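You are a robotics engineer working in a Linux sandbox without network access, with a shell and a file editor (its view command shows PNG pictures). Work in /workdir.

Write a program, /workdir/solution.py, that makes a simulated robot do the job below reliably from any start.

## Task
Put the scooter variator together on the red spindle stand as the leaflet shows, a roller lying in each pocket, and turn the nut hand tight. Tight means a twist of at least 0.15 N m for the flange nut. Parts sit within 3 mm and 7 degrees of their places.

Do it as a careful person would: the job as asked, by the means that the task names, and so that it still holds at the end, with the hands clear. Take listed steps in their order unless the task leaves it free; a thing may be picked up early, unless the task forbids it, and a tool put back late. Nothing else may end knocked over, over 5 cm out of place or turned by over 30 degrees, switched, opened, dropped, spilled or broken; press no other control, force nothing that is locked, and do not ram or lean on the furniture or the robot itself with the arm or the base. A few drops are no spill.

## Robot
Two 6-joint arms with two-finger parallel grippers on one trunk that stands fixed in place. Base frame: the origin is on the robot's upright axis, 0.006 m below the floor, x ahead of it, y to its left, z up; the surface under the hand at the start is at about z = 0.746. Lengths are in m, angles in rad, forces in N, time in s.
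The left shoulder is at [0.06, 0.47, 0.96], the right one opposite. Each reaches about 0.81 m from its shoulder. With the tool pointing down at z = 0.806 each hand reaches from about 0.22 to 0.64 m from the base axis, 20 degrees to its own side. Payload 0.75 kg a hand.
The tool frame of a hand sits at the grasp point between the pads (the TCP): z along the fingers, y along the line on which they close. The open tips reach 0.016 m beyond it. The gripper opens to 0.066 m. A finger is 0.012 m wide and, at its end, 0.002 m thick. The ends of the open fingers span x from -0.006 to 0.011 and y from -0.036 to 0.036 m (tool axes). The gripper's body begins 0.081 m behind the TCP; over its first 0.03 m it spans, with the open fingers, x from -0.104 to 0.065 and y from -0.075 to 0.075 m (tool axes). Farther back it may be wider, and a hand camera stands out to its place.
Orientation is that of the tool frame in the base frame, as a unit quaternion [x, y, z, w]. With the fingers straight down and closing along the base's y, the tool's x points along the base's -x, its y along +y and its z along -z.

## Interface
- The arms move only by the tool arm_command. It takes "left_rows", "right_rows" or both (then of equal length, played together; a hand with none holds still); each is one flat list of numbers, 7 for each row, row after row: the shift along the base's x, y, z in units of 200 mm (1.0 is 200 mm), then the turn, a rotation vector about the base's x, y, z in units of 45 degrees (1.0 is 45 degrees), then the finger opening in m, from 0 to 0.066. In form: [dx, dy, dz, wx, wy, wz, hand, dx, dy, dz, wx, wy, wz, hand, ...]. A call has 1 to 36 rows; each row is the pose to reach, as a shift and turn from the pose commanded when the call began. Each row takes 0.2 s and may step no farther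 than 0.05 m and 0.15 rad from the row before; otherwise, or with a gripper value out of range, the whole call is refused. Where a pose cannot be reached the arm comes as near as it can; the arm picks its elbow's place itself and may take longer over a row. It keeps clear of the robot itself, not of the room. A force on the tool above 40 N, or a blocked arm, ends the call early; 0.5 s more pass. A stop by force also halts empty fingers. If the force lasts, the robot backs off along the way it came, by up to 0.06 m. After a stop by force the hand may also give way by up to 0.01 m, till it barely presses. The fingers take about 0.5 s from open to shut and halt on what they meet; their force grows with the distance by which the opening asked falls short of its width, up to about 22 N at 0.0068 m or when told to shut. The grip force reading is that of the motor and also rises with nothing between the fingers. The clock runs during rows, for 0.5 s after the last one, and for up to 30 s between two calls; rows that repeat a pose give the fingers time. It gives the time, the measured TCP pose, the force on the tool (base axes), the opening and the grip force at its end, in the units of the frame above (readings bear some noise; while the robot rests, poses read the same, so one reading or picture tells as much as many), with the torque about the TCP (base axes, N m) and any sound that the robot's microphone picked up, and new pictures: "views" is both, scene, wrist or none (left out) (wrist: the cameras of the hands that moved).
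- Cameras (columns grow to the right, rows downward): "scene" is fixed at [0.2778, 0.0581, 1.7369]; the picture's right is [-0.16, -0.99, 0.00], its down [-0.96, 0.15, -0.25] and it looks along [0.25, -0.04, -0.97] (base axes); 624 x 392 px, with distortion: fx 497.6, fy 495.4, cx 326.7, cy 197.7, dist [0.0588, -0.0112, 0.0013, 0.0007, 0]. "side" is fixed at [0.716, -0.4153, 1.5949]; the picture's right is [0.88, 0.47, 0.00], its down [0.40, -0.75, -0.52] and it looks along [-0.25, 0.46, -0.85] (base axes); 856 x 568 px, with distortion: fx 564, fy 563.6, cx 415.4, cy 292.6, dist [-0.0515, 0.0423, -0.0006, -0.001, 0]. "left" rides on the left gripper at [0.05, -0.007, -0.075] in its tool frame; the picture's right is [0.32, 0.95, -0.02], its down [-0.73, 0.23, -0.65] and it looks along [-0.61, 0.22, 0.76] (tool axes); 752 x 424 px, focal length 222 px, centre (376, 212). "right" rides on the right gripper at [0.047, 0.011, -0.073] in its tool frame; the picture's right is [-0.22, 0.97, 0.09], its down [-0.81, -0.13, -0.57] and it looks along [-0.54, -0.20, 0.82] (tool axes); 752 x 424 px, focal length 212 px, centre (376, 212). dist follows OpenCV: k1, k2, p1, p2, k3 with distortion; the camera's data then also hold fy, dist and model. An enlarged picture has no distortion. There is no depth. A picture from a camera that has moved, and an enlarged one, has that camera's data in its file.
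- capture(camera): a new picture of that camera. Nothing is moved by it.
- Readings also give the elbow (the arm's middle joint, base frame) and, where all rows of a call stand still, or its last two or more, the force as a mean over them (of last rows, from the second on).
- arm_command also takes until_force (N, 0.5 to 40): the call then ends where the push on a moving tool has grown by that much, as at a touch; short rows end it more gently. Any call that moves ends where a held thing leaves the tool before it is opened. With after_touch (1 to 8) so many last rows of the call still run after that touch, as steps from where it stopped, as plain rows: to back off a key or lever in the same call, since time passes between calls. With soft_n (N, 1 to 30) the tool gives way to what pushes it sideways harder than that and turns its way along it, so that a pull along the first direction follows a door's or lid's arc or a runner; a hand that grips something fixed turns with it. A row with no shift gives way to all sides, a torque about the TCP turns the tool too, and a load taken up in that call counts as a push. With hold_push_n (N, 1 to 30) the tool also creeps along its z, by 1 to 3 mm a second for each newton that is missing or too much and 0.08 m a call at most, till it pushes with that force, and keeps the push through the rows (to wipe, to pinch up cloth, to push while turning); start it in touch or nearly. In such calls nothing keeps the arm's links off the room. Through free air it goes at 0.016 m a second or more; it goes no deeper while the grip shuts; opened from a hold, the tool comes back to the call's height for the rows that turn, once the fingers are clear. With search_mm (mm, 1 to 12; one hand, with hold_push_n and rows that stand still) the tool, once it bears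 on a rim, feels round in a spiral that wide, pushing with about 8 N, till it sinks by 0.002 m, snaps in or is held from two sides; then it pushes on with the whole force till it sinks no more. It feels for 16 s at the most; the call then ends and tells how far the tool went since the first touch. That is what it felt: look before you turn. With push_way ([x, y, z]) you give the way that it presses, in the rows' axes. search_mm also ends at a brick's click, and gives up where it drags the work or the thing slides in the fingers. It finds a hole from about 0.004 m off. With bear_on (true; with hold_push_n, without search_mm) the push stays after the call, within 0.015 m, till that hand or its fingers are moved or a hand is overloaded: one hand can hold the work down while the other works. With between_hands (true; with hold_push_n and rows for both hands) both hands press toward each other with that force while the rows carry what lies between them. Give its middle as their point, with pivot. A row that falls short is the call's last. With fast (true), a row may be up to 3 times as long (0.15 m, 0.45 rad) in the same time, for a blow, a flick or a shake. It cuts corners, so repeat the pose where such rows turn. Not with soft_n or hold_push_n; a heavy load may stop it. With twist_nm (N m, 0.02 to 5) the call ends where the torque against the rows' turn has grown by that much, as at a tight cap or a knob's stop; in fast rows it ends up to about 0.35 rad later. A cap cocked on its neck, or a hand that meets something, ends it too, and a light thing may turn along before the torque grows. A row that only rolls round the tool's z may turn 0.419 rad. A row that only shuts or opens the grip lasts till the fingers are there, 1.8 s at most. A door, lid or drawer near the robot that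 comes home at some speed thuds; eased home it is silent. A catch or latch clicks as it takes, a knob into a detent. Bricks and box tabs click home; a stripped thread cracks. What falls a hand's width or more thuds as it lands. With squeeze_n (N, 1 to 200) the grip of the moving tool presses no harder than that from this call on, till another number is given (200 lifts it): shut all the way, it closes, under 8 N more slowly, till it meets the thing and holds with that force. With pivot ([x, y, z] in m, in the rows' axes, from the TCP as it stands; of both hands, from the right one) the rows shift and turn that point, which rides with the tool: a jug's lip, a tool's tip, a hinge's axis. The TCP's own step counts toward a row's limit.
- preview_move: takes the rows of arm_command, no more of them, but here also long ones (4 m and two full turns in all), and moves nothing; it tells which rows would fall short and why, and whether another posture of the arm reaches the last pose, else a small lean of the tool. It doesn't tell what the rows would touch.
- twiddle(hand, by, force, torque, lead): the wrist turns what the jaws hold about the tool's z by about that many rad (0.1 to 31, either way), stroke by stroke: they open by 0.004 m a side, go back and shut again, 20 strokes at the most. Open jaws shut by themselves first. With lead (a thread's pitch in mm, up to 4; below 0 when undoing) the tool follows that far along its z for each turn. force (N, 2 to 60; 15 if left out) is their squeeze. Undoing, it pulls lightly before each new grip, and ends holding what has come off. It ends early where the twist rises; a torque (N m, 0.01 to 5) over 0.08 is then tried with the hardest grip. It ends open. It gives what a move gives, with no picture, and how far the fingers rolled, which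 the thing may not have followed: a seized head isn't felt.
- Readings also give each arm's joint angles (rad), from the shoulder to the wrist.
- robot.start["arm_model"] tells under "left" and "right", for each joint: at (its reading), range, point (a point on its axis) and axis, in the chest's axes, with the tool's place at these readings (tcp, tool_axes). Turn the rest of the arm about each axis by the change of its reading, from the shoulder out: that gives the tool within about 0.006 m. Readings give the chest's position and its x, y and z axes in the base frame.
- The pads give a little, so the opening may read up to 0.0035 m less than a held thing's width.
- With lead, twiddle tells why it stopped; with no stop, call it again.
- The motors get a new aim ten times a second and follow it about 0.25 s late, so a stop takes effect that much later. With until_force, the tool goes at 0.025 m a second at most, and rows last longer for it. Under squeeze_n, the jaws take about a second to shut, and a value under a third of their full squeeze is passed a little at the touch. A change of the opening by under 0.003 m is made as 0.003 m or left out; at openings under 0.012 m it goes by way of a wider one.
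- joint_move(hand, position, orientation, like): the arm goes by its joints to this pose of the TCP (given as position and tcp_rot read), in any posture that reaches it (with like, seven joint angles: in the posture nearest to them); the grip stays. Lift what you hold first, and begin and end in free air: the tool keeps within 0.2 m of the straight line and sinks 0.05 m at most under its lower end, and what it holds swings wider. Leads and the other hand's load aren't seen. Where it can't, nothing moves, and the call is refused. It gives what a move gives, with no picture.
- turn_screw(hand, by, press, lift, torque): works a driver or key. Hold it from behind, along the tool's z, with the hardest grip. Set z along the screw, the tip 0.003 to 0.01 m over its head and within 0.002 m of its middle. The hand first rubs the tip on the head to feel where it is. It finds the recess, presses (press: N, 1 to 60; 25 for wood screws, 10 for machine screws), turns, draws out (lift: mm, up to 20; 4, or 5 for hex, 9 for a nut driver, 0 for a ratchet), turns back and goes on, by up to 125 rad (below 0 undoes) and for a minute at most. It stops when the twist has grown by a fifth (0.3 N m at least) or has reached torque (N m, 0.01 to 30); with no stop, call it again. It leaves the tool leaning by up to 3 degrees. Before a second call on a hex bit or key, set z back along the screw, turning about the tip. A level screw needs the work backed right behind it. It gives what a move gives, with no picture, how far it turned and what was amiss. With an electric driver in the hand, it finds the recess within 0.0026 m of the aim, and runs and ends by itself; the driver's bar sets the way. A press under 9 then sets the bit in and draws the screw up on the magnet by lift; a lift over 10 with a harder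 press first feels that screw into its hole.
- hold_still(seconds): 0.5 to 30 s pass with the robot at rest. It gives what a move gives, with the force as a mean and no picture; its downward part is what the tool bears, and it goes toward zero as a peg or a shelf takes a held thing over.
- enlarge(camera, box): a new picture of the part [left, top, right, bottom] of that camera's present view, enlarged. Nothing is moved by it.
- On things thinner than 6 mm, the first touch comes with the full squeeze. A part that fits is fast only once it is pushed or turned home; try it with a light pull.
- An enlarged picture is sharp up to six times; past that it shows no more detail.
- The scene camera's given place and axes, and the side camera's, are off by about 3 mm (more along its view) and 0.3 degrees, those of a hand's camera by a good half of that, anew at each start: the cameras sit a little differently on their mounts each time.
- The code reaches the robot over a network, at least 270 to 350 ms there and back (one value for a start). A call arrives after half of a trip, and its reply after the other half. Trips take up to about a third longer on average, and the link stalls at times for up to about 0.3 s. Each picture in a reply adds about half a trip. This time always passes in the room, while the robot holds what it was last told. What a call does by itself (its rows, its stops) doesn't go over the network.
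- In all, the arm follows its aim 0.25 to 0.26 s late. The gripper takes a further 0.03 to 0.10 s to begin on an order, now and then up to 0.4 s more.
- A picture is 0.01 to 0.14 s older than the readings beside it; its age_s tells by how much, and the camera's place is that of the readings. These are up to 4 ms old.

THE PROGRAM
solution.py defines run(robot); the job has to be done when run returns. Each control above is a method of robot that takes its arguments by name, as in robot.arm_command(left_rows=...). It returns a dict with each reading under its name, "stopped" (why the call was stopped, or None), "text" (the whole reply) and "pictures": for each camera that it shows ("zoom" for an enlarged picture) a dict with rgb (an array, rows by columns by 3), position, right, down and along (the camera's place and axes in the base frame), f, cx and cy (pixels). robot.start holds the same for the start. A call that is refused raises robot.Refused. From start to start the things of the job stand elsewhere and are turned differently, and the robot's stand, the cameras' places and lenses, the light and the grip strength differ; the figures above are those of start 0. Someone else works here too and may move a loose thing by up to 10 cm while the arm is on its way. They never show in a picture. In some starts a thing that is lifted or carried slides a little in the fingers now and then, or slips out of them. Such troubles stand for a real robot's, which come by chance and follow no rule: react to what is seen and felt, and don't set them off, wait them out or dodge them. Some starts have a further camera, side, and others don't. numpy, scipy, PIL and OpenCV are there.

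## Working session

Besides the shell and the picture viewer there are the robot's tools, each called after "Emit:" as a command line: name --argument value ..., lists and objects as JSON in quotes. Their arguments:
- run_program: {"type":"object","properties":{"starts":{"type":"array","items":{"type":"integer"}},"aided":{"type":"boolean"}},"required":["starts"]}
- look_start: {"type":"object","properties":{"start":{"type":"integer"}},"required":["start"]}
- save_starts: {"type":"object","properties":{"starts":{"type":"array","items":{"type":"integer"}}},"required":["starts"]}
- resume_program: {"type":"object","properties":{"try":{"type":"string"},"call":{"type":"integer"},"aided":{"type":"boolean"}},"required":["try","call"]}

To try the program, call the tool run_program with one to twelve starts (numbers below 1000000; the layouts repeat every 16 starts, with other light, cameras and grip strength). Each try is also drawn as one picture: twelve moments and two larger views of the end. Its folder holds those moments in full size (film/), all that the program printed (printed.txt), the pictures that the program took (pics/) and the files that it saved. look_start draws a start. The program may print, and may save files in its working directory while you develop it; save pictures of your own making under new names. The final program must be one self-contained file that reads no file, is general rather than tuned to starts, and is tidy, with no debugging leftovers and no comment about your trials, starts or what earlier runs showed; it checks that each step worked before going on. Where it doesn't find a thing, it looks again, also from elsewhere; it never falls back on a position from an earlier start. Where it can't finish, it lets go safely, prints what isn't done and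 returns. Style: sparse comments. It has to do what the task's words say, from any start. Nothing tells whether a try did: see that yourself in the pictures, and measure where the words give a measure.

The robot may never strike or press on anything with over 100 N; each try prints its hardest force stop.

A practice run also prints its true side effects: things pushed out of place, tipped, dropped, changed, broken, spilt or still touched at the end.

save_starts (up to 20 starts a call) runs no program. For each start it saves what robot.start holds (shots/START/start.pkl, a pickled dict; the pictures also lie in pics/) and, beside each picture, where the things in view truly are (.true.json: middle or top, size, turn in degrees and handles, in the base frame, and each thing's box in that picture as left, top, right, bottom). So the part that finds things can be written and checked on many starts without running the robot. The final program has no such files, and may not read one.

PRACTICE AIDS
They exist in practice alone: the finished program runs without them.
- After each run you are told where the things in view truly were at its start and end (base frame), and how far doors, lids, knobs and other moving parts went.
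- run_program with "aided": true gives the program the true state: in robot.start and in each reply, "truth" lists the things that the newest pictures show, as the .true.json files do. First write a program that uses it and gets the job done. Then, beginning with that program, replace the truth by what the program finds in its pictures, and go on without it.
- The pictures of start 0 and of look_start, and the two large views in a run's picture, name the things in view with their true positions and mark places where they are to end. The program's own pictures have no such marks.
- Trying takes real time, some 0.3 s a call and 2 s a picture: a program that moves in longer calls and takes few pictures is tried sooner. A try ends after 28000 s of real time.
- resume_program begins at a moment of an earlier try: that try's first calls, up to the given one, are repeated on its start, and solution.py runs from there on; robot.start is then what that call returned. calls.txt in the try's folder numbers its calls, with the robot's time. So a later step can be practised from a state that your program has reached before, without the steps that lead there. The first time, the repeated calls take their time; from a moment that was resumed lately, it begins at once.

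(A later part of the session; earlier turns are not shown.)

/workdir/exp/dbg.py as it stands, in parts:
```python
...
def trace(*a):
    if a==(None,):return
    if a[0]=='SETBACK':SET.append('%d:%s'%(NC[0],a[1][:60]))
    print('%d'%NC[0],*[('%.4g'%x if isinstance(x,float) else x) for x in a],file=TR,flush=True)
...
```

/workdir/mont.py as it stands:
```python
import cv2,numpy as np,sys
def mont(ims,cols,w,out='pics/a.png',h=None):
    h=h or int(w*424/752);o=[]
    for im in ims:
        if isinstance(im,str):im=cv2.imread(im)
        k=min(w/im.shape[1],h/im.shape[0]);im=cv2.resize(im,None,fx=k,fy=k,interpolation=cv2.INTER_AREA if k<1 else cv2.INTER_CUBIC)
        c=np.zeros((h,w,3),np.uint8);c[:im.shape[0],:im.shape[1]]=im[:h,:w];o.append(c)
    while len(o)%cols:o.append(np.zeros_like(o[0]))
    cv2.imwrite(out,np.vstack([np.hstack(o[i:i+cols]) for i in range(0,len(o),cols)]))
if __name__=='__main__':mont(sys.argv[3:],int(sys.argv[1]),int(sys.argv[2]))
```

```bash
cd /workdir; for s in 2 15; do echo "## $s"; grep -n "SETBACK\|seen\|   >" runs/018_start$s/trace.txt | cut -d: -f2- | cut -c1-120; done
```

```text
## 2
99 seen roller 1.61 [ 542.5 -258.1  761.9] 90.08 []
100 seen roller 1.595 [ 495.1 -244.3  761.5] 90.07 []
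101 seen roller 1.6 [ 511.8 -187.3  761.4] 90.02 []
104 seen roller 1.557 [ 560.1 -200.7  762.3] 90.08 []
107 seen boss 1.65 [584.6 127.5 771.4] 0.1471 []
109 seen nut 1.537 [666.3  96.4 758.4] 0.01294 []
114 seen roller 1.365 [ 591.1 -274.1  760.2] 89.88 []
115 seen roller 1.307 [ 608.2 -216.4  758.9] 89.95 []
116 seen piece 1.864 [ 561.8 -360.8  762.7] 0.04489 []
117 seen piece 1.536 [ 574.4 -324.   762.7] 0.2272 []
120 seen piece 1.486 [ 541.9 -367.6  763.3] 0.1294 []
145 seen sheave 1.497 [502.6 264.7 775.2] 0.05449 []
152 seen plate 1.452 [679.6 253.1 761.9] 0.03857 []
153 seen spacer 1.476 [670.7 150.8 758.8] 0.06691 []
162 SETBACK the boss is not where it was
170 seen boss 1.551 [570.3 142.8 769.8] 0.1161 []
225    > arm_command stopped in row 6 (left hand): the held thing left the tool; the commanded pose is now the measured 
225 SETBACK stopped in row 6 (left hand): the held thing left the tool; the commanded pose is now the measured one
232 seen sheave 1.753 [370.7 127.3 765.5] 0.01771 []
451    > arm_command stopped in row 8 (right hand): the held thing left the tool; the commanded pose is now the measured
451 SETBACK stopped in row 8 (right hand): the held thing left the tool; the commanded pose is now the measured one
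480 seen roller 1.152 [310.6 -29.4 809.5] 90.41 []
481 seen roller 1.16 [310.6 -29.4 809.7] 90.4 [('roller', 1.15)]
482 seen roller 1.154 [310.6 -29.4 809.8] 90.41 [('roller', 1.16)]
488 seen roller 0.975 [292.1 -14.4 800.5] 90.13 [('roller', 1.2)]
493 seen roller 1.183 [311.4 -29.2 800.7] 89.96 [('roller', 1.16), ('roller', 1.2)]
494 seen roller 1.181 [311.4 -29.2 800.7] 89.95 [('roller', 1.16), ('roller', 1.2)]
495 seen roller 1.153 [311.4 -29.2 800.2] 90 [('roller', 1.16), ('roller', 1.2)]
496 seen roller 1.156 [292.7 -13.1 792.4] 90.04 [('roller', 1.2)]
497 seen roller 1.136 [292.7 -13.  791.7] 90.1 [('roller', 1.2)]
500 seen roller 1.17 [292.7 -13.1 791.9] 90.03 [('roller', 1.2)]
501 seen roller 1.116 [292.2 -14.3 799.4] 90.13 [('roller', 1.2)]
504 seen roller 1.32 [318.5  20.1 795.8] 90.02 [('roller', 1.2)]
507 seen roller 1.307 [318.5  20.1 795.8] 90.02 [('roller', 1.2)]
508 seen roller 1.302 [318.5  20.1 795.8] 90.01 [('roller', 1.2)]
515 SETBACK the roller is not where it was
532 seen roller 1.225 [311.  -29.7 810. ] 90.46 []
535 SETBACK the roller is not where it was
547 seen roller 1.189 [310.8 -29.2 809.5] 90.43 []
548 seen roller 1.181 [310.8 -29.2 809.6] 90.44 [('roller', 1.19)]
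549 seen roller 1.169 [310.8 -29.3 809.9] 89.55 [('roller', 1.19)]
551 seen roller 0.9874 [292.3 -14.2 800.8] 90.16 [('roller', 1.2)]
560 seen roller 1.21 [311.7 -28.9 799.5] 90.05 [('roller', 1.19), ('roller', 1.2)]
561 seen roller 1.176 [311.6 -28.9 800.1] 89.95 [('roller', 1.19), ('roller', 1.2)]
562 seen roller 1.208 [311.7 -28.9 799.6] 90.04 [('roller', 1.19), ('roller', 1.2)]
563 seen roller 1.153 [292.3 -13.9 799. ] 90.12 [('roller', 1.2)]
564 seen roller 1.143 [292.3 -14.  799.1] 90.11 [('roller', 1.2)]
567 seen roller 1.165 [292.3 -14.  799.3] 90.1 [('roller', 1.2)]
568 seen roller 1.2 [292.3 -14.  799.5] 90.11 [('roller', 1.2)]
571 seen roller 1.326 [318.7  20.4 795.8] 90 [('roller', 1.2)]
572 seen roller 1.168 [296.1  12.3 792.7] 89.87 [('roller', 1.2)]
573 seen roller 1.131 [296.1  12.3 792.9] 89.87 [('roller', 1.2)]
574 seen roller 1.266 [318.6  20.2 796.2] 89.99 [('roller', 1.2)]
575 seen roller 1.27 [318.6  20.2 796.4] 89.99 [('roller', 1.2)]
589 SETBACK the grip missed the roller
601 seen roller 1.144 [310.4 -28.9 809.5] 90.28 []
602 seen roller 1.184 [310.5 -28.9 808.7] 90.31 [('roller', 1.14)]
603 seen roller 1.169 [310.5 -28.8 808.4] 89.66 [('roller', 1.18)]
617 seen roller 1.176 [311.3 -28.7 799.6] 90.01 [('roller', 1.18), ('roller', 1.2)]
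618 seen roller 1.17 [311.4 -28.6 798.8] 90.02 [('roller', 1.18), ('roller', 1.2)]
619 seen roller 1.247 [292.5 -12.7 792.1] 90.02 [('roller', 1.2)]
620 seen roller 1.124 [292.  -13.8 799.1] 90.09 [('roller', 1.2)]
623 seen roller 1.177 [292.  -13.7 798.8] 90.1 [('roller', 1.2)]
624 seen roller 1.198 [292.5 -12.7 792.1] 90.02 [('roller', 1.2)]
627 seen roller 1.25 [318.2  20.3 796.2] 89.92 [('roller', 1.2)]
630 seen roller 1.285 [318.2  20.3 796.4] 89.93 [('roller', 1.2)]
631 seen roller 1.246 [318.2  20.3 796.4] 89.92 [('roller', 1.2)]
650 SETBACK the grip missed the roller
662 seen roller 1.112 [310.5 -29.3 810.6] 90.34 []
663 seen roller 1.129 [310.5 -29.3 810.6] 90.34 [('roller', 1.11)]
664 seen roller 1.057 [310.4 -29.3 811.2] 90.32 [('roller', 1.13)]
675 seen roller 1.196 [311.5 -28.7 798.1] 90 [('roller', 1.13), ('roller', 1.2)]
676 seen roller 1.201 [311.5 -28.7 798.2] 89.99 [('roller', 1.13), ('roller', 1.2)]
677 seen roller 1.206 [311.4 -28.8 798.8] 89.96 [('roller', 1.13), ('roller', 1.2)]
678 seen roller 1.2 [292.7 -12.9 791.8] 90.07 [('roller', 1.2)]
679 seen roller 1.177 [292.7 -12.9 791.7] 90.09 [('roller', 1.2)]
682 seen roller 1.184 [292.7 -12.9 791.8] 90.08 [('roller', 1.2)]
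683 seen roller 1.178 [292.2 -13.9 798. ] 90.09 [('roller', 1.2)]
686 seen roller 1.316 [318.5  20.6 794.7] 90.06 [('roller', 1.2)]
689 seen roller 1.292 [318.5  20.6 794.8] 90.05 [('roller', 1.2)]
690 seen roller 1.259 [318.3  20.4 795.4] 90.09 [('roller', 1.2)]
694 SETBACK the roller is not where it was
713 seen roller 1.102 [310.3 -29.5 811.6] 90.39 []
714 seen roller 1.088 [310.3 -29.6 811.9] 90.38 [('roller', 1.1)]
715 seen roller 1.099 [310.3 -29.5 811.4] 90.37 [('roller', 1.1)]
727 seen roller 1.229 [311.1 -29.  800.1] 89.87 [('roller', 1.1), ('roller', 1.2)]
728 seen roller 1.228 [311.1 -29.  800.1] 89.88 [('roller', 1.1), ('roller', 1.2)]
729 seen roller 1.105 [311.1 -28.9 799.8] 90.1 [('roller', 1.1), ('roller', 1.2)]
730 seen roller 1.189 [292.  -13.9 798.1] 90.09 [('roller', 1.2)]
731 seen roller 1.213 [292.4 -12.9 792. ] 90.01 [('roller', 1.2)]
734 seen roller 1.144 [292.5 -12.9 791.8] 90.01 [('roller', 1.2)]
735 seen roller 1.193 [292.4 -12.9 792.1] 90.01 [('roller', 1.2)]
738 seen roller 1.233 [318.1  20.  796.4] 90.09 [('roller', 1.2)]
739 seen roller 1.015 [295.7  12.2 792.8] 89.86 [('roller', 1.2)]
741 seen roller 1.271 [318.3  20.4 795.2] 89.95 [('roller', 1.2)]
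742 seen roller 1.238 [318.2  20.2 795.8] 89.93 [('roller', 1.2)]
747 SETBACK the roller is not where it was
766 seen roller 0.9937 [295.   15.4 799.7] 89.81 [('roller', 1.2)]
767 seen roller 1.037 [295.   15.3 799.1] 89.77 [('roller', 1.2)]
770 seen roller 1.055 [317.4  24.4 800.1] 89.88 [('roller', 1.2)]
771 seen roller 1.171 [311.5 -26.1 791.7] 90.08 [('roller', 1.2)]
772 seen roller 1.15 [311.5 -26.2 791.6] 90.09 [('roller', 1.2)]
773 seen roller 1.188 [311.5 -26.2 791.6] 90.08 [('roller', 1.2)]
776 seen roller 1.266 [338.6   8.3 789.6] 90.06 [('roller', 1.2)]
777 seen roller 1.248 [338.8   8.2 788.9] 90.01 [('roller', 1.2)]
780 seen roller 1.24 [338.7   8.2 789.6] 90.04 [('roller', 1.2)]
781 seen roller 1.229 [338.7   8.2 789.5] 90.04 [('roller', 1.2)]
782 seen roller 1.203 [317.8  23.9 795.4] 90.01 [('roller', 1.2)]
783 seen roller 1.318 [295.2  15.  796.2] 89.73 [('roller', 1.2)]
784 seen roller 1.31 [295.2  14.9 795.8] 89.73 [('roller', 1.2)]
785 seen roller 1.196 [317.7  24.  796.1] 90.02 [('roller', 1.2)]
786 seen roller 1.203 [317.7  24.  796.1] 90.03 [('roller', 1.2)]
787 seen roller 1.236 [295.1  15.1 797.4] 89.74 [('roller', 1.2)]
865 seen roller 1.112 [310.3 -29.4 811.3] 90.4 []
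866 seen roller 1.122 [310.3 -29.5 812.1] 90.38 [('roller', 1.11)]
867 seen roller 1.095 [310.3 -29.4 811.6] 90.39 [('roller', 1.12)]
878 seen roller 1.182 [311.2 -28.9 799.8] 89.93 [('roller', 1.12), ('roller', 1.2)]
879 seen roller 1.174 [311.2 -28.9 799.9] 89.93 [('roller', 1.12), ('roller', 1.2)]
880 seen roller 1.222 [311.3 -28.9 799.6] 89.97 [('roller', 1.12), ('roller', 1.2)]
881 seen roller 1.184 [292.6 -12.8 792.1] 90.09 [('roller', 1.2)]
882 seen roller 1.171 [292.6 -12.8 792. ] 90.09 [('roller', 1.2)]
885 seen roller 1.166 [292.2 -13.9 798.5] 90.1 [('roller', 1.2)]
886 seen roller 1.185 [292.6 -12.8 792.1] 90.08 [('roller', 1.2)]
889 seen roller 1.336 [318.6  20.9 794.2] 90.07 [('roller', 1.2)]
890 seen roller 1.048 [295.9  12.4 792.4] 89.88 [('roller', 1.2)]
892 seen roller 1.33 [318.6  20.9 794. ] 90.08 [('roller', 1.2)]
893 seen roller 1.319 [318.5  20.8 794.5] 89.97 [('roller', 1.2)]
898 SETBACK the roller is not where it was
909 seen roller 1.102 [310.4 -29.6 812.3] 90.35 []
910 seen roller 1.097 [310.4 -29.6 812.5] 90.34 [('roller', 1.1)]
911 seen roller 1.11 [310.4 -29.5 812.3] 90.36 [('roller', 1.1)]
923 seen roller 1.151 [311.1 -29.  800.9] 90.13 [('roller', 1.11), ('roller', 1.2)]
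924 seen roller 1.167 [311.1 -29.  800.8] 89.89 [('roller', 1.11), ('roller', 1.2)]
925 seen roller 1.151 [311.2 -28.9 799.9] 89.93 [('roller', 1.11), ('roller', 1.2)]
926 seen roller 1.194 [292.5 -13.  792.3] 90.12 [('roller', 1.2)]
927 seen roller 1.186 [292.4 -13.  792.5] 90.15 [('roller', 1.2)]
930 seen roller 1.213 [292.5 -13.  792. ] 90.06 [('roller', 1.2)]
931 seen roller 1.188 [292.5 -13.  792.4] 90.03 [('roller', 1.2)]
934 seen roller 1.371 [318.4  20.5 795. ] 90.04 [('roller', 1.2)]
935 seen roller 1.004 [295.7  12.3 792.8] 89.9 [('roller', 1.2)]
936 seen roller 1.283 [318.4  20.4 795.3] 90.02 [('roller', 1.2)]
937 seen roller 1.272 [318.2  20.  796.7] 90.09 [('roller', 1.2)]
942 SETBACK the roller is not where it was
954 seen roller 1.035 [310.4 -29.3 811.3] 90.17 []
955 seen roller 1.04 [310.4 -29.3 811.2] 90.17 [('roller', 1.03)]
956 seen roller 1.035 [310.4 -29.3 811.2] 90.17 [('roller', 1.04)]
968 seen roller 1.213 [311.3 -28.9 799.1] 90 [('roller', 1.04), ('roller', 1.2)]
969 seen roller 1.214 [311.3 -28.9 799.1] 90.01 [('roller', 1.04), ('roller', 1.2)]
970 seen roller 1.179 [311.2 -29.  800. ] 90.13 [('roller', 1.04), ('roller', 1.2)]
971 seen roller 1.152 [292.6 -12.9 792. ] 90.06 [('roller', 1.2)]
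972 seen roller 1.211 [292.6 -12.9 792.3] 90.05 [('roller', 1.2)]
974 seen roller 1.172 [292.6 -12.9 792. ] 90.07 [('roller', 1.2)]
975 seen roller 1.163 [292.6 -12.9 792. ] 90.08 [('roller', 1.2)]
978 seen roller 1.242 [318.3  20.4 795.7] 90.12 [('roller', 1.2)]
979 seen roller 0.9992 [295.8  12.5 792.4] 89.9 [('roller', 1.2)]
980 seen roller 1.145 [295.8  12.3 792.8] 89.8 [('roller', 1.2)]
981 seen roller 1.243 [318.3  20.3 795.7] 90.13 [('roller', 1.2)]
982 seen roller 1.237 [318.3  20.4 795.7] 90.13 [('roller', 1.2)]
1000 SETBACK the grip missed the roller
1024 seen roller 0.955 [294.8  15.4 799.5] 89.8 [('roller', 1.2)]
1026 seen roller 1.071 [317.3  24.3 798.8] 89.92 [('roller', 1.2)]
1028 seen roller 1.117 [311.3 -26.  792. ] 90.13 [('roller', 1.2)]
1029 seen roller 1.111 [311.3 -26.1 791.8] 90.14 [('roller', 1.2)]
1030 seen roller 1.108 [311.3 -26.1 791.5] 90.12 [('roller', 1.2)]
1032 seen roller 1.136 [338.3   8.3 789.8] 90.04 [('roller', 1.2)]
1033 seen roller 1.076 [338.5   8.1 788.9] 90.01 [('roller', 1.2)]
1036 seen roller 1.094 [338.2   8.4 790.2] 90.03 [('roller', 1.2)]
1037 seen roller 1.22 [317.6  24.  795.3] 90.05 [('roller', 1.2)]
1038 seen roller 1.244 [294.9  15.2 797.3] 89.77 [('roller', 1.2)]
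1039 seen roller 1.239 [294.9  15.2 797.2] 89.76 [('roller', 1.2)]
1040 seen roller 1.184 [317.6  24.  795.6] 90.04 [('roller', 1.2)]
1041 seen roller 1.177 [317.6  24.  795.7] 90.03 [('roller', 1.2)]
1042 seen roller 1.169 [294.9  15.2 797.5] 89.78 [('roller', 1.2)]
1066 seen roller 1.132 [311.1 -25.8 792.5] 90.09 [('roller', 1.2)]
1067 seen roller 1.127 [311.1 -25.8 792.5] 90.1 [('roller', 1.2)]
1068 seen roller 1.132 [311.1 -25.9 792.2] 90.14 [('roller', 1.2)]
1070 seen roller 0.9996 [338.3   8.1 789.3] 90.06 [('roller', 1.2)]
1071 seen roller 1.257 [338.5   8.1 788.9] 90.04 [('roller', 1.2)]
1073 seen roller 0.972 [291.3 -11.4 790. ] 90.02 [('roller', 1.2)]
1074 seen roller 1.041 [338.3   8.3 789.8] 90.03 [('roller', 1.2)]
1075 seen roller 1.182 [317.5  23.9 795.5] 90.01 [('roller', 1.2)]
1076 seen roller 1.145 [294.8  15.2 797.6] 89.82 [('roller', 1.2)]
1077 seen roller 1.148 [294.8  15.2 797.8] 89.82 [('roller', 1.2)]
1078 seen roller 1.147 [317.6  23.8 794.5] 90 [('roller', 1.2)]
1079 seen roller 1.137 [317.6  23.8 794.3] 90.01 [('roller', 1.2)]
1080 seen roller 1.182 [294.8  15.1 797.1] 89.79 [('roller', 1.2)]
## 15
91 seen boss 1.482 [404.9 268.4 749.8] 0.1303 []
96 seen roller 1.35 [553.9 -39.6 750.2] 89.98 []
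97 seen roller 1.293 [458.2 -63.8 751.6] 90.08 []
100 seen roller 1.389 [552.5 -38.9 751.3] 90.03 [('roller', 1.35)]
101 seen roller 1.324 [567.8 -96.3 750.9] 90 []
102 seen roller 1.645 [504.7 -50.7 752.6] 89.85 []
103 seen roller 1.569 [ 519.8 -107.7  752.5] 89.85 []
104 seen piece 1.087 [ 662.5 -156.   748.2] 63.42 []
110 seen nut 1.541 [643.1 344.  747.5] 0.2588 []
111 seen spacer 1.533 [549.4 294.4 747.3] 0.06795 []
114 seen plate 1.558 [538.5 417.8 750.6] 0.06079 []
117 seen sheave 1.697 [399.3 408.6 764.3] 0.1507 []
140 seen roller 1.524 [ 474.8 -113.1  750.4] 89.95 []
141 seen piece 1.412 [ 479.6 -149.6  752.2] 0.08213 []
144 seen piece 1.497 [ 581.  -129.   751.4] 0.2315 []
149 seen piece 1.021 [ 668.  -153.6  743.6] 90.11 [('piece', 1.09)]
210    > arm_command stopped in row 5 (left hand): the held thing left the tool; the commanded pose is now the measured 
210 SETBACK stopped in row 5 (left hand): the held thing left the tool; the commanded pose is now the measured one
218 seen sheave 1.701 [397.6 412.7 765.4] 0.1429 []
230    > arm_command stopped in row 5 (left hand): the held thing left the tool; the commanded pose is now the measured 
230 SETBACK stopped in row 5 (left hand): the held thing left the tool; the commanded pose is now the measured one
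238 seen sheave 1.742 [392.5 403.2 765.2] 0.1709 []
250    > arm_command stopped in row 16 (left hand): the held thing left the tool; the commanded pose is now the measured
250 SETBACK stopped in row 16 (left hand): the held thing left the tool; the commanded pose is now the measured one
258 seen sheave 1.747 [343.5 159.8 754.9] 0.03783 []
702 SETBACK the arm cannot get at the piece
717 seen piece 1.409 [300.3 -29.1 793.3] 0.04087 [('piece', 1.2)]
718 seen piece 1.418 [300.3 -29.1 793.3] 0.04557 [('piece', 1.2)]
719 seen piece 1.568 [299.5  38.2 794.6] 0.09639 [('piece', 1.2)]
720 seen piece 1.572 [299.5  38.2 794.6] 0.09686 [('piece', 1.2)]
721 seen piece 1.171 [300.9  38.6 791.2] 89.96 [('piece', 1.2)]
728 seen piece 1.501 [300.5 -29.1 793.1] 0.05459 [('piece', 1.2)]
729 seen piece 1.496 [300.5 -29.1 793.2] 0.04932 [('piece', 1.2)]
730 seen piece 1.45 [299.9  38.1 794.1] 0.01796 [('piece', 1.2)]
731 seen piece 1.495 [299.8  38.1 794.2] 0.0187 [('piece', 1.2)]
755 seen piece 1.815 [300.2 -29.9 794.4] 0.09662 [('piece', 1.2)]
756 seen piece 1.816 [300.2 -29.9 794.4] 0.1029 [('piece', 1.2)]
757 seen piece 1.823 [300.2 -29.9 794.3] 0.09565 [('piece', 1.2)]
758 seen piece 1.416 [299.4  37.6 793.1] 0.04807 [('piece', 1.2)]
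759 seen piece 1.48 [299.4  37.5 793.2] 0.06862 [('piece', 1.2)]
765 seen piece 1.879 [300.3 -29.5 794.3] 0.08948 [('piece', 1.2)]
766 seen piece 1.89 [300.3 -29.5 794.3] 0.0892 [('piece', 1.2)]
767 seen piece 1.369 [299.5  37.9 793.3] 0.05962 [('piece', 1.2)]
768 seen piece 1.413 [299.5  37.9 793.3] 0.03972 [('piece', 1.2)]
814 seen piece 1.029 [ 668.1 -153.7  743.8] 90.1 []
815 seen piece 1.072 [ 668.1 -153.7  743.8] 90.09 [('piece', 1.03)]
820 SETBACK the arm cannot get at the piece
843 seen piece 1.515 [300.3 -29.  793.3] 0.06369 [('piece', 1.2)]
844 seen piece 1.492 [300.3 -29.1 793.1] 0.065 [('piece', 1.2)]
845 seen piece 1.444 [299.5  38.3 794.6] 0.09469 [('piece', 1.2)]
846 seen piece 1.444 [299.5  38.3 794.5] 0.09223 [('piece', 1.2)]
852 seen piece 1.379 [300.4 -29.1 793.4] 0.04865 [('piece', 1.2)]
853 seen piece 1.404 [300.4 -29.1 793.4] 0.0516 [('piece', 1.2)]
854 seen piece 1.506 [300.4 -29.1 793.4] 0.05158 [('piece', 1.2)]
855 seen piece 1.489 [299.7  38.2 794.6] 0.09511 [('piece', 1.2)]
856 seen piece 1.48 [299.7  38.2 794.5] 0.09576 [('piece', 1.2)]
864 seen piece 1.51 [300.5 -29.2 792.9] 0.04248 [('piece', 1.2)]
865 seen piece 1.485 [300.5 -29.2 792.9] 0.0473 [('piece', 1.2)]
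866 seen piece 1.497 [300.5 -29.3 793. ] 0.07034 [('piece', 1.2)]
867 seen piece 1.469 [299.7  37.9 793.9] 0.0181 [('piece', 1.2)]
868 seen piece 1.448 [299.7  37.9 793.9] 0.02162 [('piece', 1.2)]
891 seen piece 1.878 [300.1 -29.8 794. ] 0.09399 [('piece', 1.2)]
892 seen piece 1.879 [300.1 -29.8 794. ] 0.09145 [('piece', 1.2)]
893 seen piece 1.394 [299.3  37.4 793.1] 0.05447 [('piece', 1.2)]
894 seen piece 1.379 [299.3  37.5 793.1] 0.04528 [('piece', 1.2)]
903 seen piece 1.833 [300.1 -29.7 794.3] 0.1093 [('piece', 1.2)]
904 seen piece 1.857 [300.1 -29.7 794.4] 0.1105 [('piece', 1.2)]
905 seen piece 1.497 [299.3  37.6 793.3] 0.03628 [('piece', 1.2)]
906 seen piece 1.402 [299.3  37.6 793.3] 0.06369 [('piece', 1.2)]
919 seen piece 1.045 [ 667.6 -153.6  744.4] 89.97 []
924 SETBACK the arm cannot get at the piece
```

```bash
cd /workdir && cat > tr.sh <<'E'
#!/bin/bash
# tr.sh run_start from to [width]
awk -v a=$2 -v b=$3 '$1>=a && $1<=b' /workdir/runs/${1/_/_start}/trace.txt | sed 's/  */ /g' | cut -c1-${4:-125}
E
chmod +x tr.sh; ./tr.sh 018_2 436 480 | grep -v pocket; sed -n '448,460p' runs/018_start2/calls.txt | cut -c1-100; ls runs/018_start2/pics | sed -n '1,3p'; echo; ./tr.sh 018_15 694 703; echo; grep "SETBACK\|=====" runs/018_start14/trace.txt | cut -c1-80 | tail -32 | head -8; grep RESULT runs/018_start19/trace.txt | cut -c1-100; grep "stroke\|twists" runs/018_start19/trace.txt
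```

```text
437 locate group 0.85 0.85 1059 [315.5 -2. 742.6] d [ 0.3 -0.8 0.4] [-0. 0.4 1.5]
437 ===== roller 1.365
440 recognise roller 0.77 0.66 219 [ 583.7 -261.7 757.6] 89.6
440 cheapest roller 0.1207
440 grasp roller 0.4027 [ 0.4 1. 0.9 0.1 1.2 -0.9] True 0
443 locate roller 0.80 0.64 206 [ 582.5 -262. 760.8] d [-1.2 -0.3 3.3] [-2.4 -0.1 -0.3]
443 cheapest roller 0.1243
443 grasp roller 1.146 [ 0.4 1. 0.9 0.1 1.2 -0.9] True 0
448 shut 13.6 13.89 23.9 [ 0.8 0.5 -1.2] [1.1, 1.2, 0.6]
450 locate roller 0.93 0.87 101 [ 582. -261.5 781.4] d [ 0. 0.4 -2.5] [1.1 1. 0.4]
450 hold change [-0.4 0.1 2.5] [-1.2 -0. -0.4]
451 > arm_command stopped in row 8 (right hand): the held thing left the tool; the commanded pose is now the measured one
451 SETBACK stopped in row 8 (right hand): the held thing left the tool; the commanded pose is now the measured one
456 locate group 0.85 0.85 1044 [315.4 -1.8 742.7] d [-0. 0.2 0. ] [-0.1 0.4 -0. ]
480 seen roller 1.152 [310.6 -29.4 809.5] 90.41 []
448 1042.9 s arm_command
449 1044.8 s arm_command
450 1045.2 s enlarge
451 1048.4 s arm_command
452 1049.9 s arm_command
453 1052.0 s arm_command
454 1053.5 s arm_command
455 1057.5 s arm_command
456 1057.8 s enlarge
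457 1061.8 s arm_command
458 1062.3 s enlarge
459 1065.3 s arm_command
460 1066.5 s arm_command
000_left.json
000_left.png
000_right.json

695 locate group 0.77 0.66 843 [319.1 4.7 733.4] d [ 0.3 0.3 -0.1] [-0.2 0.2 -0. ]
695 locate piece 0.00 0.00 0 [358.3 5. 784.1] d [ 0. 0. -9.7] [0. 0. 0.]
695 locate piece 0.78 0.54 147 [298.9 38.2 785.8] d [-0.3 -0.5 -8.1] [0.4 0.6 0.4]
696 locate piece 0.84 0.75 146 [299.1 38.4 784.7] d [-0.1 -0.2 0.6] [-0.1 0.2 -0.2]
696 RESULT piece 0.8401 0.7541 [-0.1 -0.2 0.6] 0.1875 0.1577
696 locate piece 0.90 0.87 98 [299.9 -30.1 787.3] d [ 0.3 -0.7 -6.6] [-2. -1. 0.]
697 locate piece 0.94 0.83 90 [299.9 -29.7 785. ] d [ 0.3 -0.3 0.8] [-0. 0. 0.]
697 RESULT piece 0.9437 0.8265 [ 0.3 -0.3 0.8] 0.04905 0.04301
697 ===== piece 1.087
699 recognise piece 0.76 0.43 150 [ 663.6 -146.6 743.9] 90.06
702 recognise piece 0.79 0.43 151 [ 663.9 -146.7 743.6] 89.97
702 SETBACK the arm cannot get at the piece

352 ===== roller 1.275
382 ===== roller 1.295
408 ===== plate 1.657
451 ===== piece 1.709
488 ===== piece 1.276
571 SETBACK the piece cannot be got into a fitting grip
580 ===== piece 1.628
659 SETBACK the piece cannot be got into a fitting grip
174 RESULT boss 0.8244 0.6889 [ 0.1 -0.4  0.1] 0.2354 -5.893
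211 RESULT sheave 0.8362 0.7113 [ 0.  -0.2  0. ] 0.2396 0.2349
439 RESULT plate 0.8365 0.7623 [-0.2  0.3  0.2] 0.1878 0.3499
485 RESULT piece 0.897 0.8508 [0.6 0.8 1.6] 0.8215 0.6051
531 RESULT piece 0.8547 0.7143 [-0.3 -0.6  0.5] 0.202 0.0665
532 RESULT piece 0.9502 0.9187 [0.4 0.5 1.2] 0.8968 -1.093
567 RESULT piece 0.8234 0.7147 [-0.4  1.3  0.9] 0.2769 0.6742
568 RESULT piece 0.8464 0.7164 [-1.5 -1.   0.7] 0.1896 1.04
569 RESULT piece 0.9233 0.8756 [ 1.  -0.5  2. ] 0.8402 2.238
603 RESULT spacer 0.8175 0.5837 [-0.3 -0.4  0.2] 0.2436 0.4258
719 RESULT nut 0.8408 0.7473 [-0.2 -0.3 -0.2] 0.3899 24.27
632 stroke 5.566 -0.009715 [0.7, -0.8, 6.1]
643 stroke 5.174 -0.01807 [0.9, -1.3, 8.0]
653 stroke 4.817 0.02034 [-4.0, 7.8, 1.9]
663 stroke 3.074 0.0602 [0.2, 0.4, 3.7]
672 stroke 2.374 0.0403 [-2.5, 5.3, 0.8]
683 stroke 0.3517 0.04994 [1.8, -3.5, 7.6]
699 stroke 0.2195 0.05981 [-1.4, 2.4, 2.0]
713 twists [0.21, 0.23, 0.29, 0.32, 0.36] 0.0175 0.0173
```

```bash
cd /workdir && ./tr.sh 018_14 488 571 | grep -v "press\|hold change" | head -40; ls runs/018_start2/pics | tail -4;  ls runs/018_start2/pics | wc -l; R=runs/018_start14; python3 mont.py 4 460 $(ls $R/o049* $R/o05[0-4]* | head -12)
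```

```text
488 locate piece 0.90 0.79 116 [292.8 -35.3 789.1] d [0.2 0.4 1.1] [-0.2 0.1 -0. ]
488 RESULT piece 0.8988 0.7875 [0.2 0.4 1.1] 0.2215 0.5051
488 locate piece 0.24 0.12 194 [352.8 -0.8 804.8] d [-0.3 4.3 7.1] [-2.3 -2.2 -3.8]
488 ===== piece 1.276
491 recognise piece 0.94 0.80 150 [ 463.9 -270.9 745.6] 90.26
491 cheapest piece 2.211
491 grasp piece 33 [ 0.2 0.6 2. 1.2 0.5 -2. ] False 0
494 locate piece 0.83 0.74 212 [ 464.7 -272.6 744.5] d [ 0.8 -1.7 -1.1] [ 0.1 -0. -0.3]
494 cheapest piece 2.213
494 grasp piece 33 [ 0.2 0.6 2. 1.2 0.5 -2. ] False 0
498 shut 17.4 18.43 30 [-0.9 0.9 0.3] [2.8, -0.1, 0.4]
500 locate piece 0.74 0.52 146 [ 461.1 -277.3 766.7] d [-2.1 0.2 -0.4] [-0.3 0.3 2.9]
500 cheapest table 3.186
500 set down 32.9 [ 1.1 0.5 2.2 -1.3 0.6 2.3] [1. 0. 0.] [ 324.7 -190. 743. ] 0
513 recognise piece 0.90 0.85 149 [ 324.9 -191.6 745.1] 90.06
513 cheapest piece 2.248
513 grasp piece 30 [ 1.1 0.5 2.2 -1.2 0.5 2.2] False 0
516 locate piece 0.85 0.78 212 [ 324.3 -191.6 743.7] d [-0.6 0. -1.3] [-0.1 -0.3 -0. ]
516 cheapest piece 2.253
516 grasp piece 30 [ 1.1 0.5 2.2 -1.2 0.5 2.2] False 0
520 shut 17.4 18.43 30.4 [-0.5 1.2 0.5] [0.3, 0.0, 2.5]
522 locate piece 0.84 0.65 135 [ 319.3 -189.3 767.5] d [ 0.2 0.1 -0.1] [ 0.1 -0.3 -0.1]
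522 cheapest table 3.174
522 set down 29.23 [ 1.1 0.5 2.2 -1.3 0.4 2. ] [1. 0. 0.] [ 324.5 -148. 743. ] 0
534 recognise piece 0.91 0.87 133 [ 324.4 -148.4 744.9] 90.06
534 cheapest piece 2.274
534 grasp piece 27 [ 1.1 0.5 2.2 -1.1 0.4 1.9] False 0
537 locate piece 0.84 0.77 213 [ 324.2 -148.9 743.5] d [-0.2 -0.5 -1.4] [-0.1 -0.4 -0.3]
537 cheapest piece 2.28
537 grasp piece 27 [ 1.1 0.5 2.1 -1.1 0.4 1.9] False 0
540 shut 17.4 18.43 30 [-0.9 1.3 0.7] [-2.0, -3.4, 3.4]
542 locate piece 0.86 0.74 142 [ 319.5 -148.5 765.8] d [-0. 1.4 0.1] [ 0. -0.1 -0.8]
542 cheapest table 3.164
542 set down 26.62 [ 0.8 0.5 2.2 1.3 0.3 -1.8] [1. 0. 0.] [ 319. -142.5 743. ] 0
555 recognise piece 0.93 0.91 149 [ 318. -140.3 744.9] 90.02
555 cheapest piece 2.299
555 grasp piece 24 [ 0.8 0.5 2.2 1. 0.3 -1.4] False 0
558 locate piece 0.83 0.75 214 [ 318.7 -141.1 743.9] d [ 0.7 -0.8 -1. ] [ 0.2 -0.1 -0.2]
558 cheapest piece 2.302
558 grasp piece 24 [ 0.8 0.5 2.2 1. 0.2 -1.4] False 0
998_zoom.json
998_zoom.png
999_zoom.json
999_zoom.png
1120
```

View /workdir/pics/a.png

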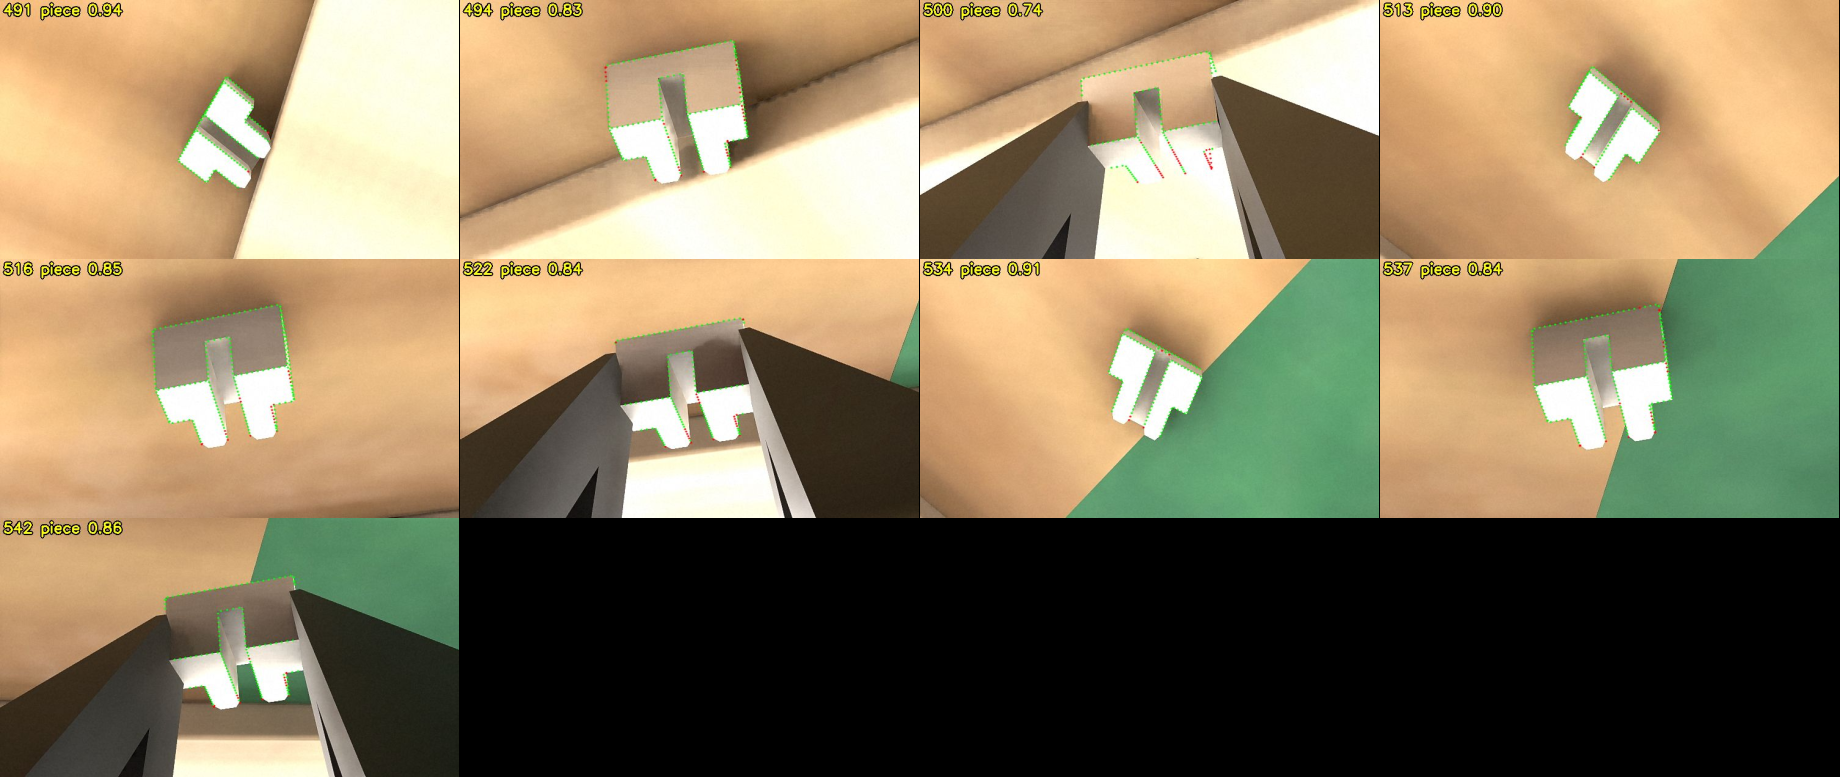

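```bash
cd /workdir && R=runs/018_start2; python3 mont.py 3 560 $(ls $R/pics/45[89]_zoom.png $R/pics/46[0-9]_zoom.png  $R/pics/47[0-4]_zoom.png| head -6)
```

```text
(no output)
```

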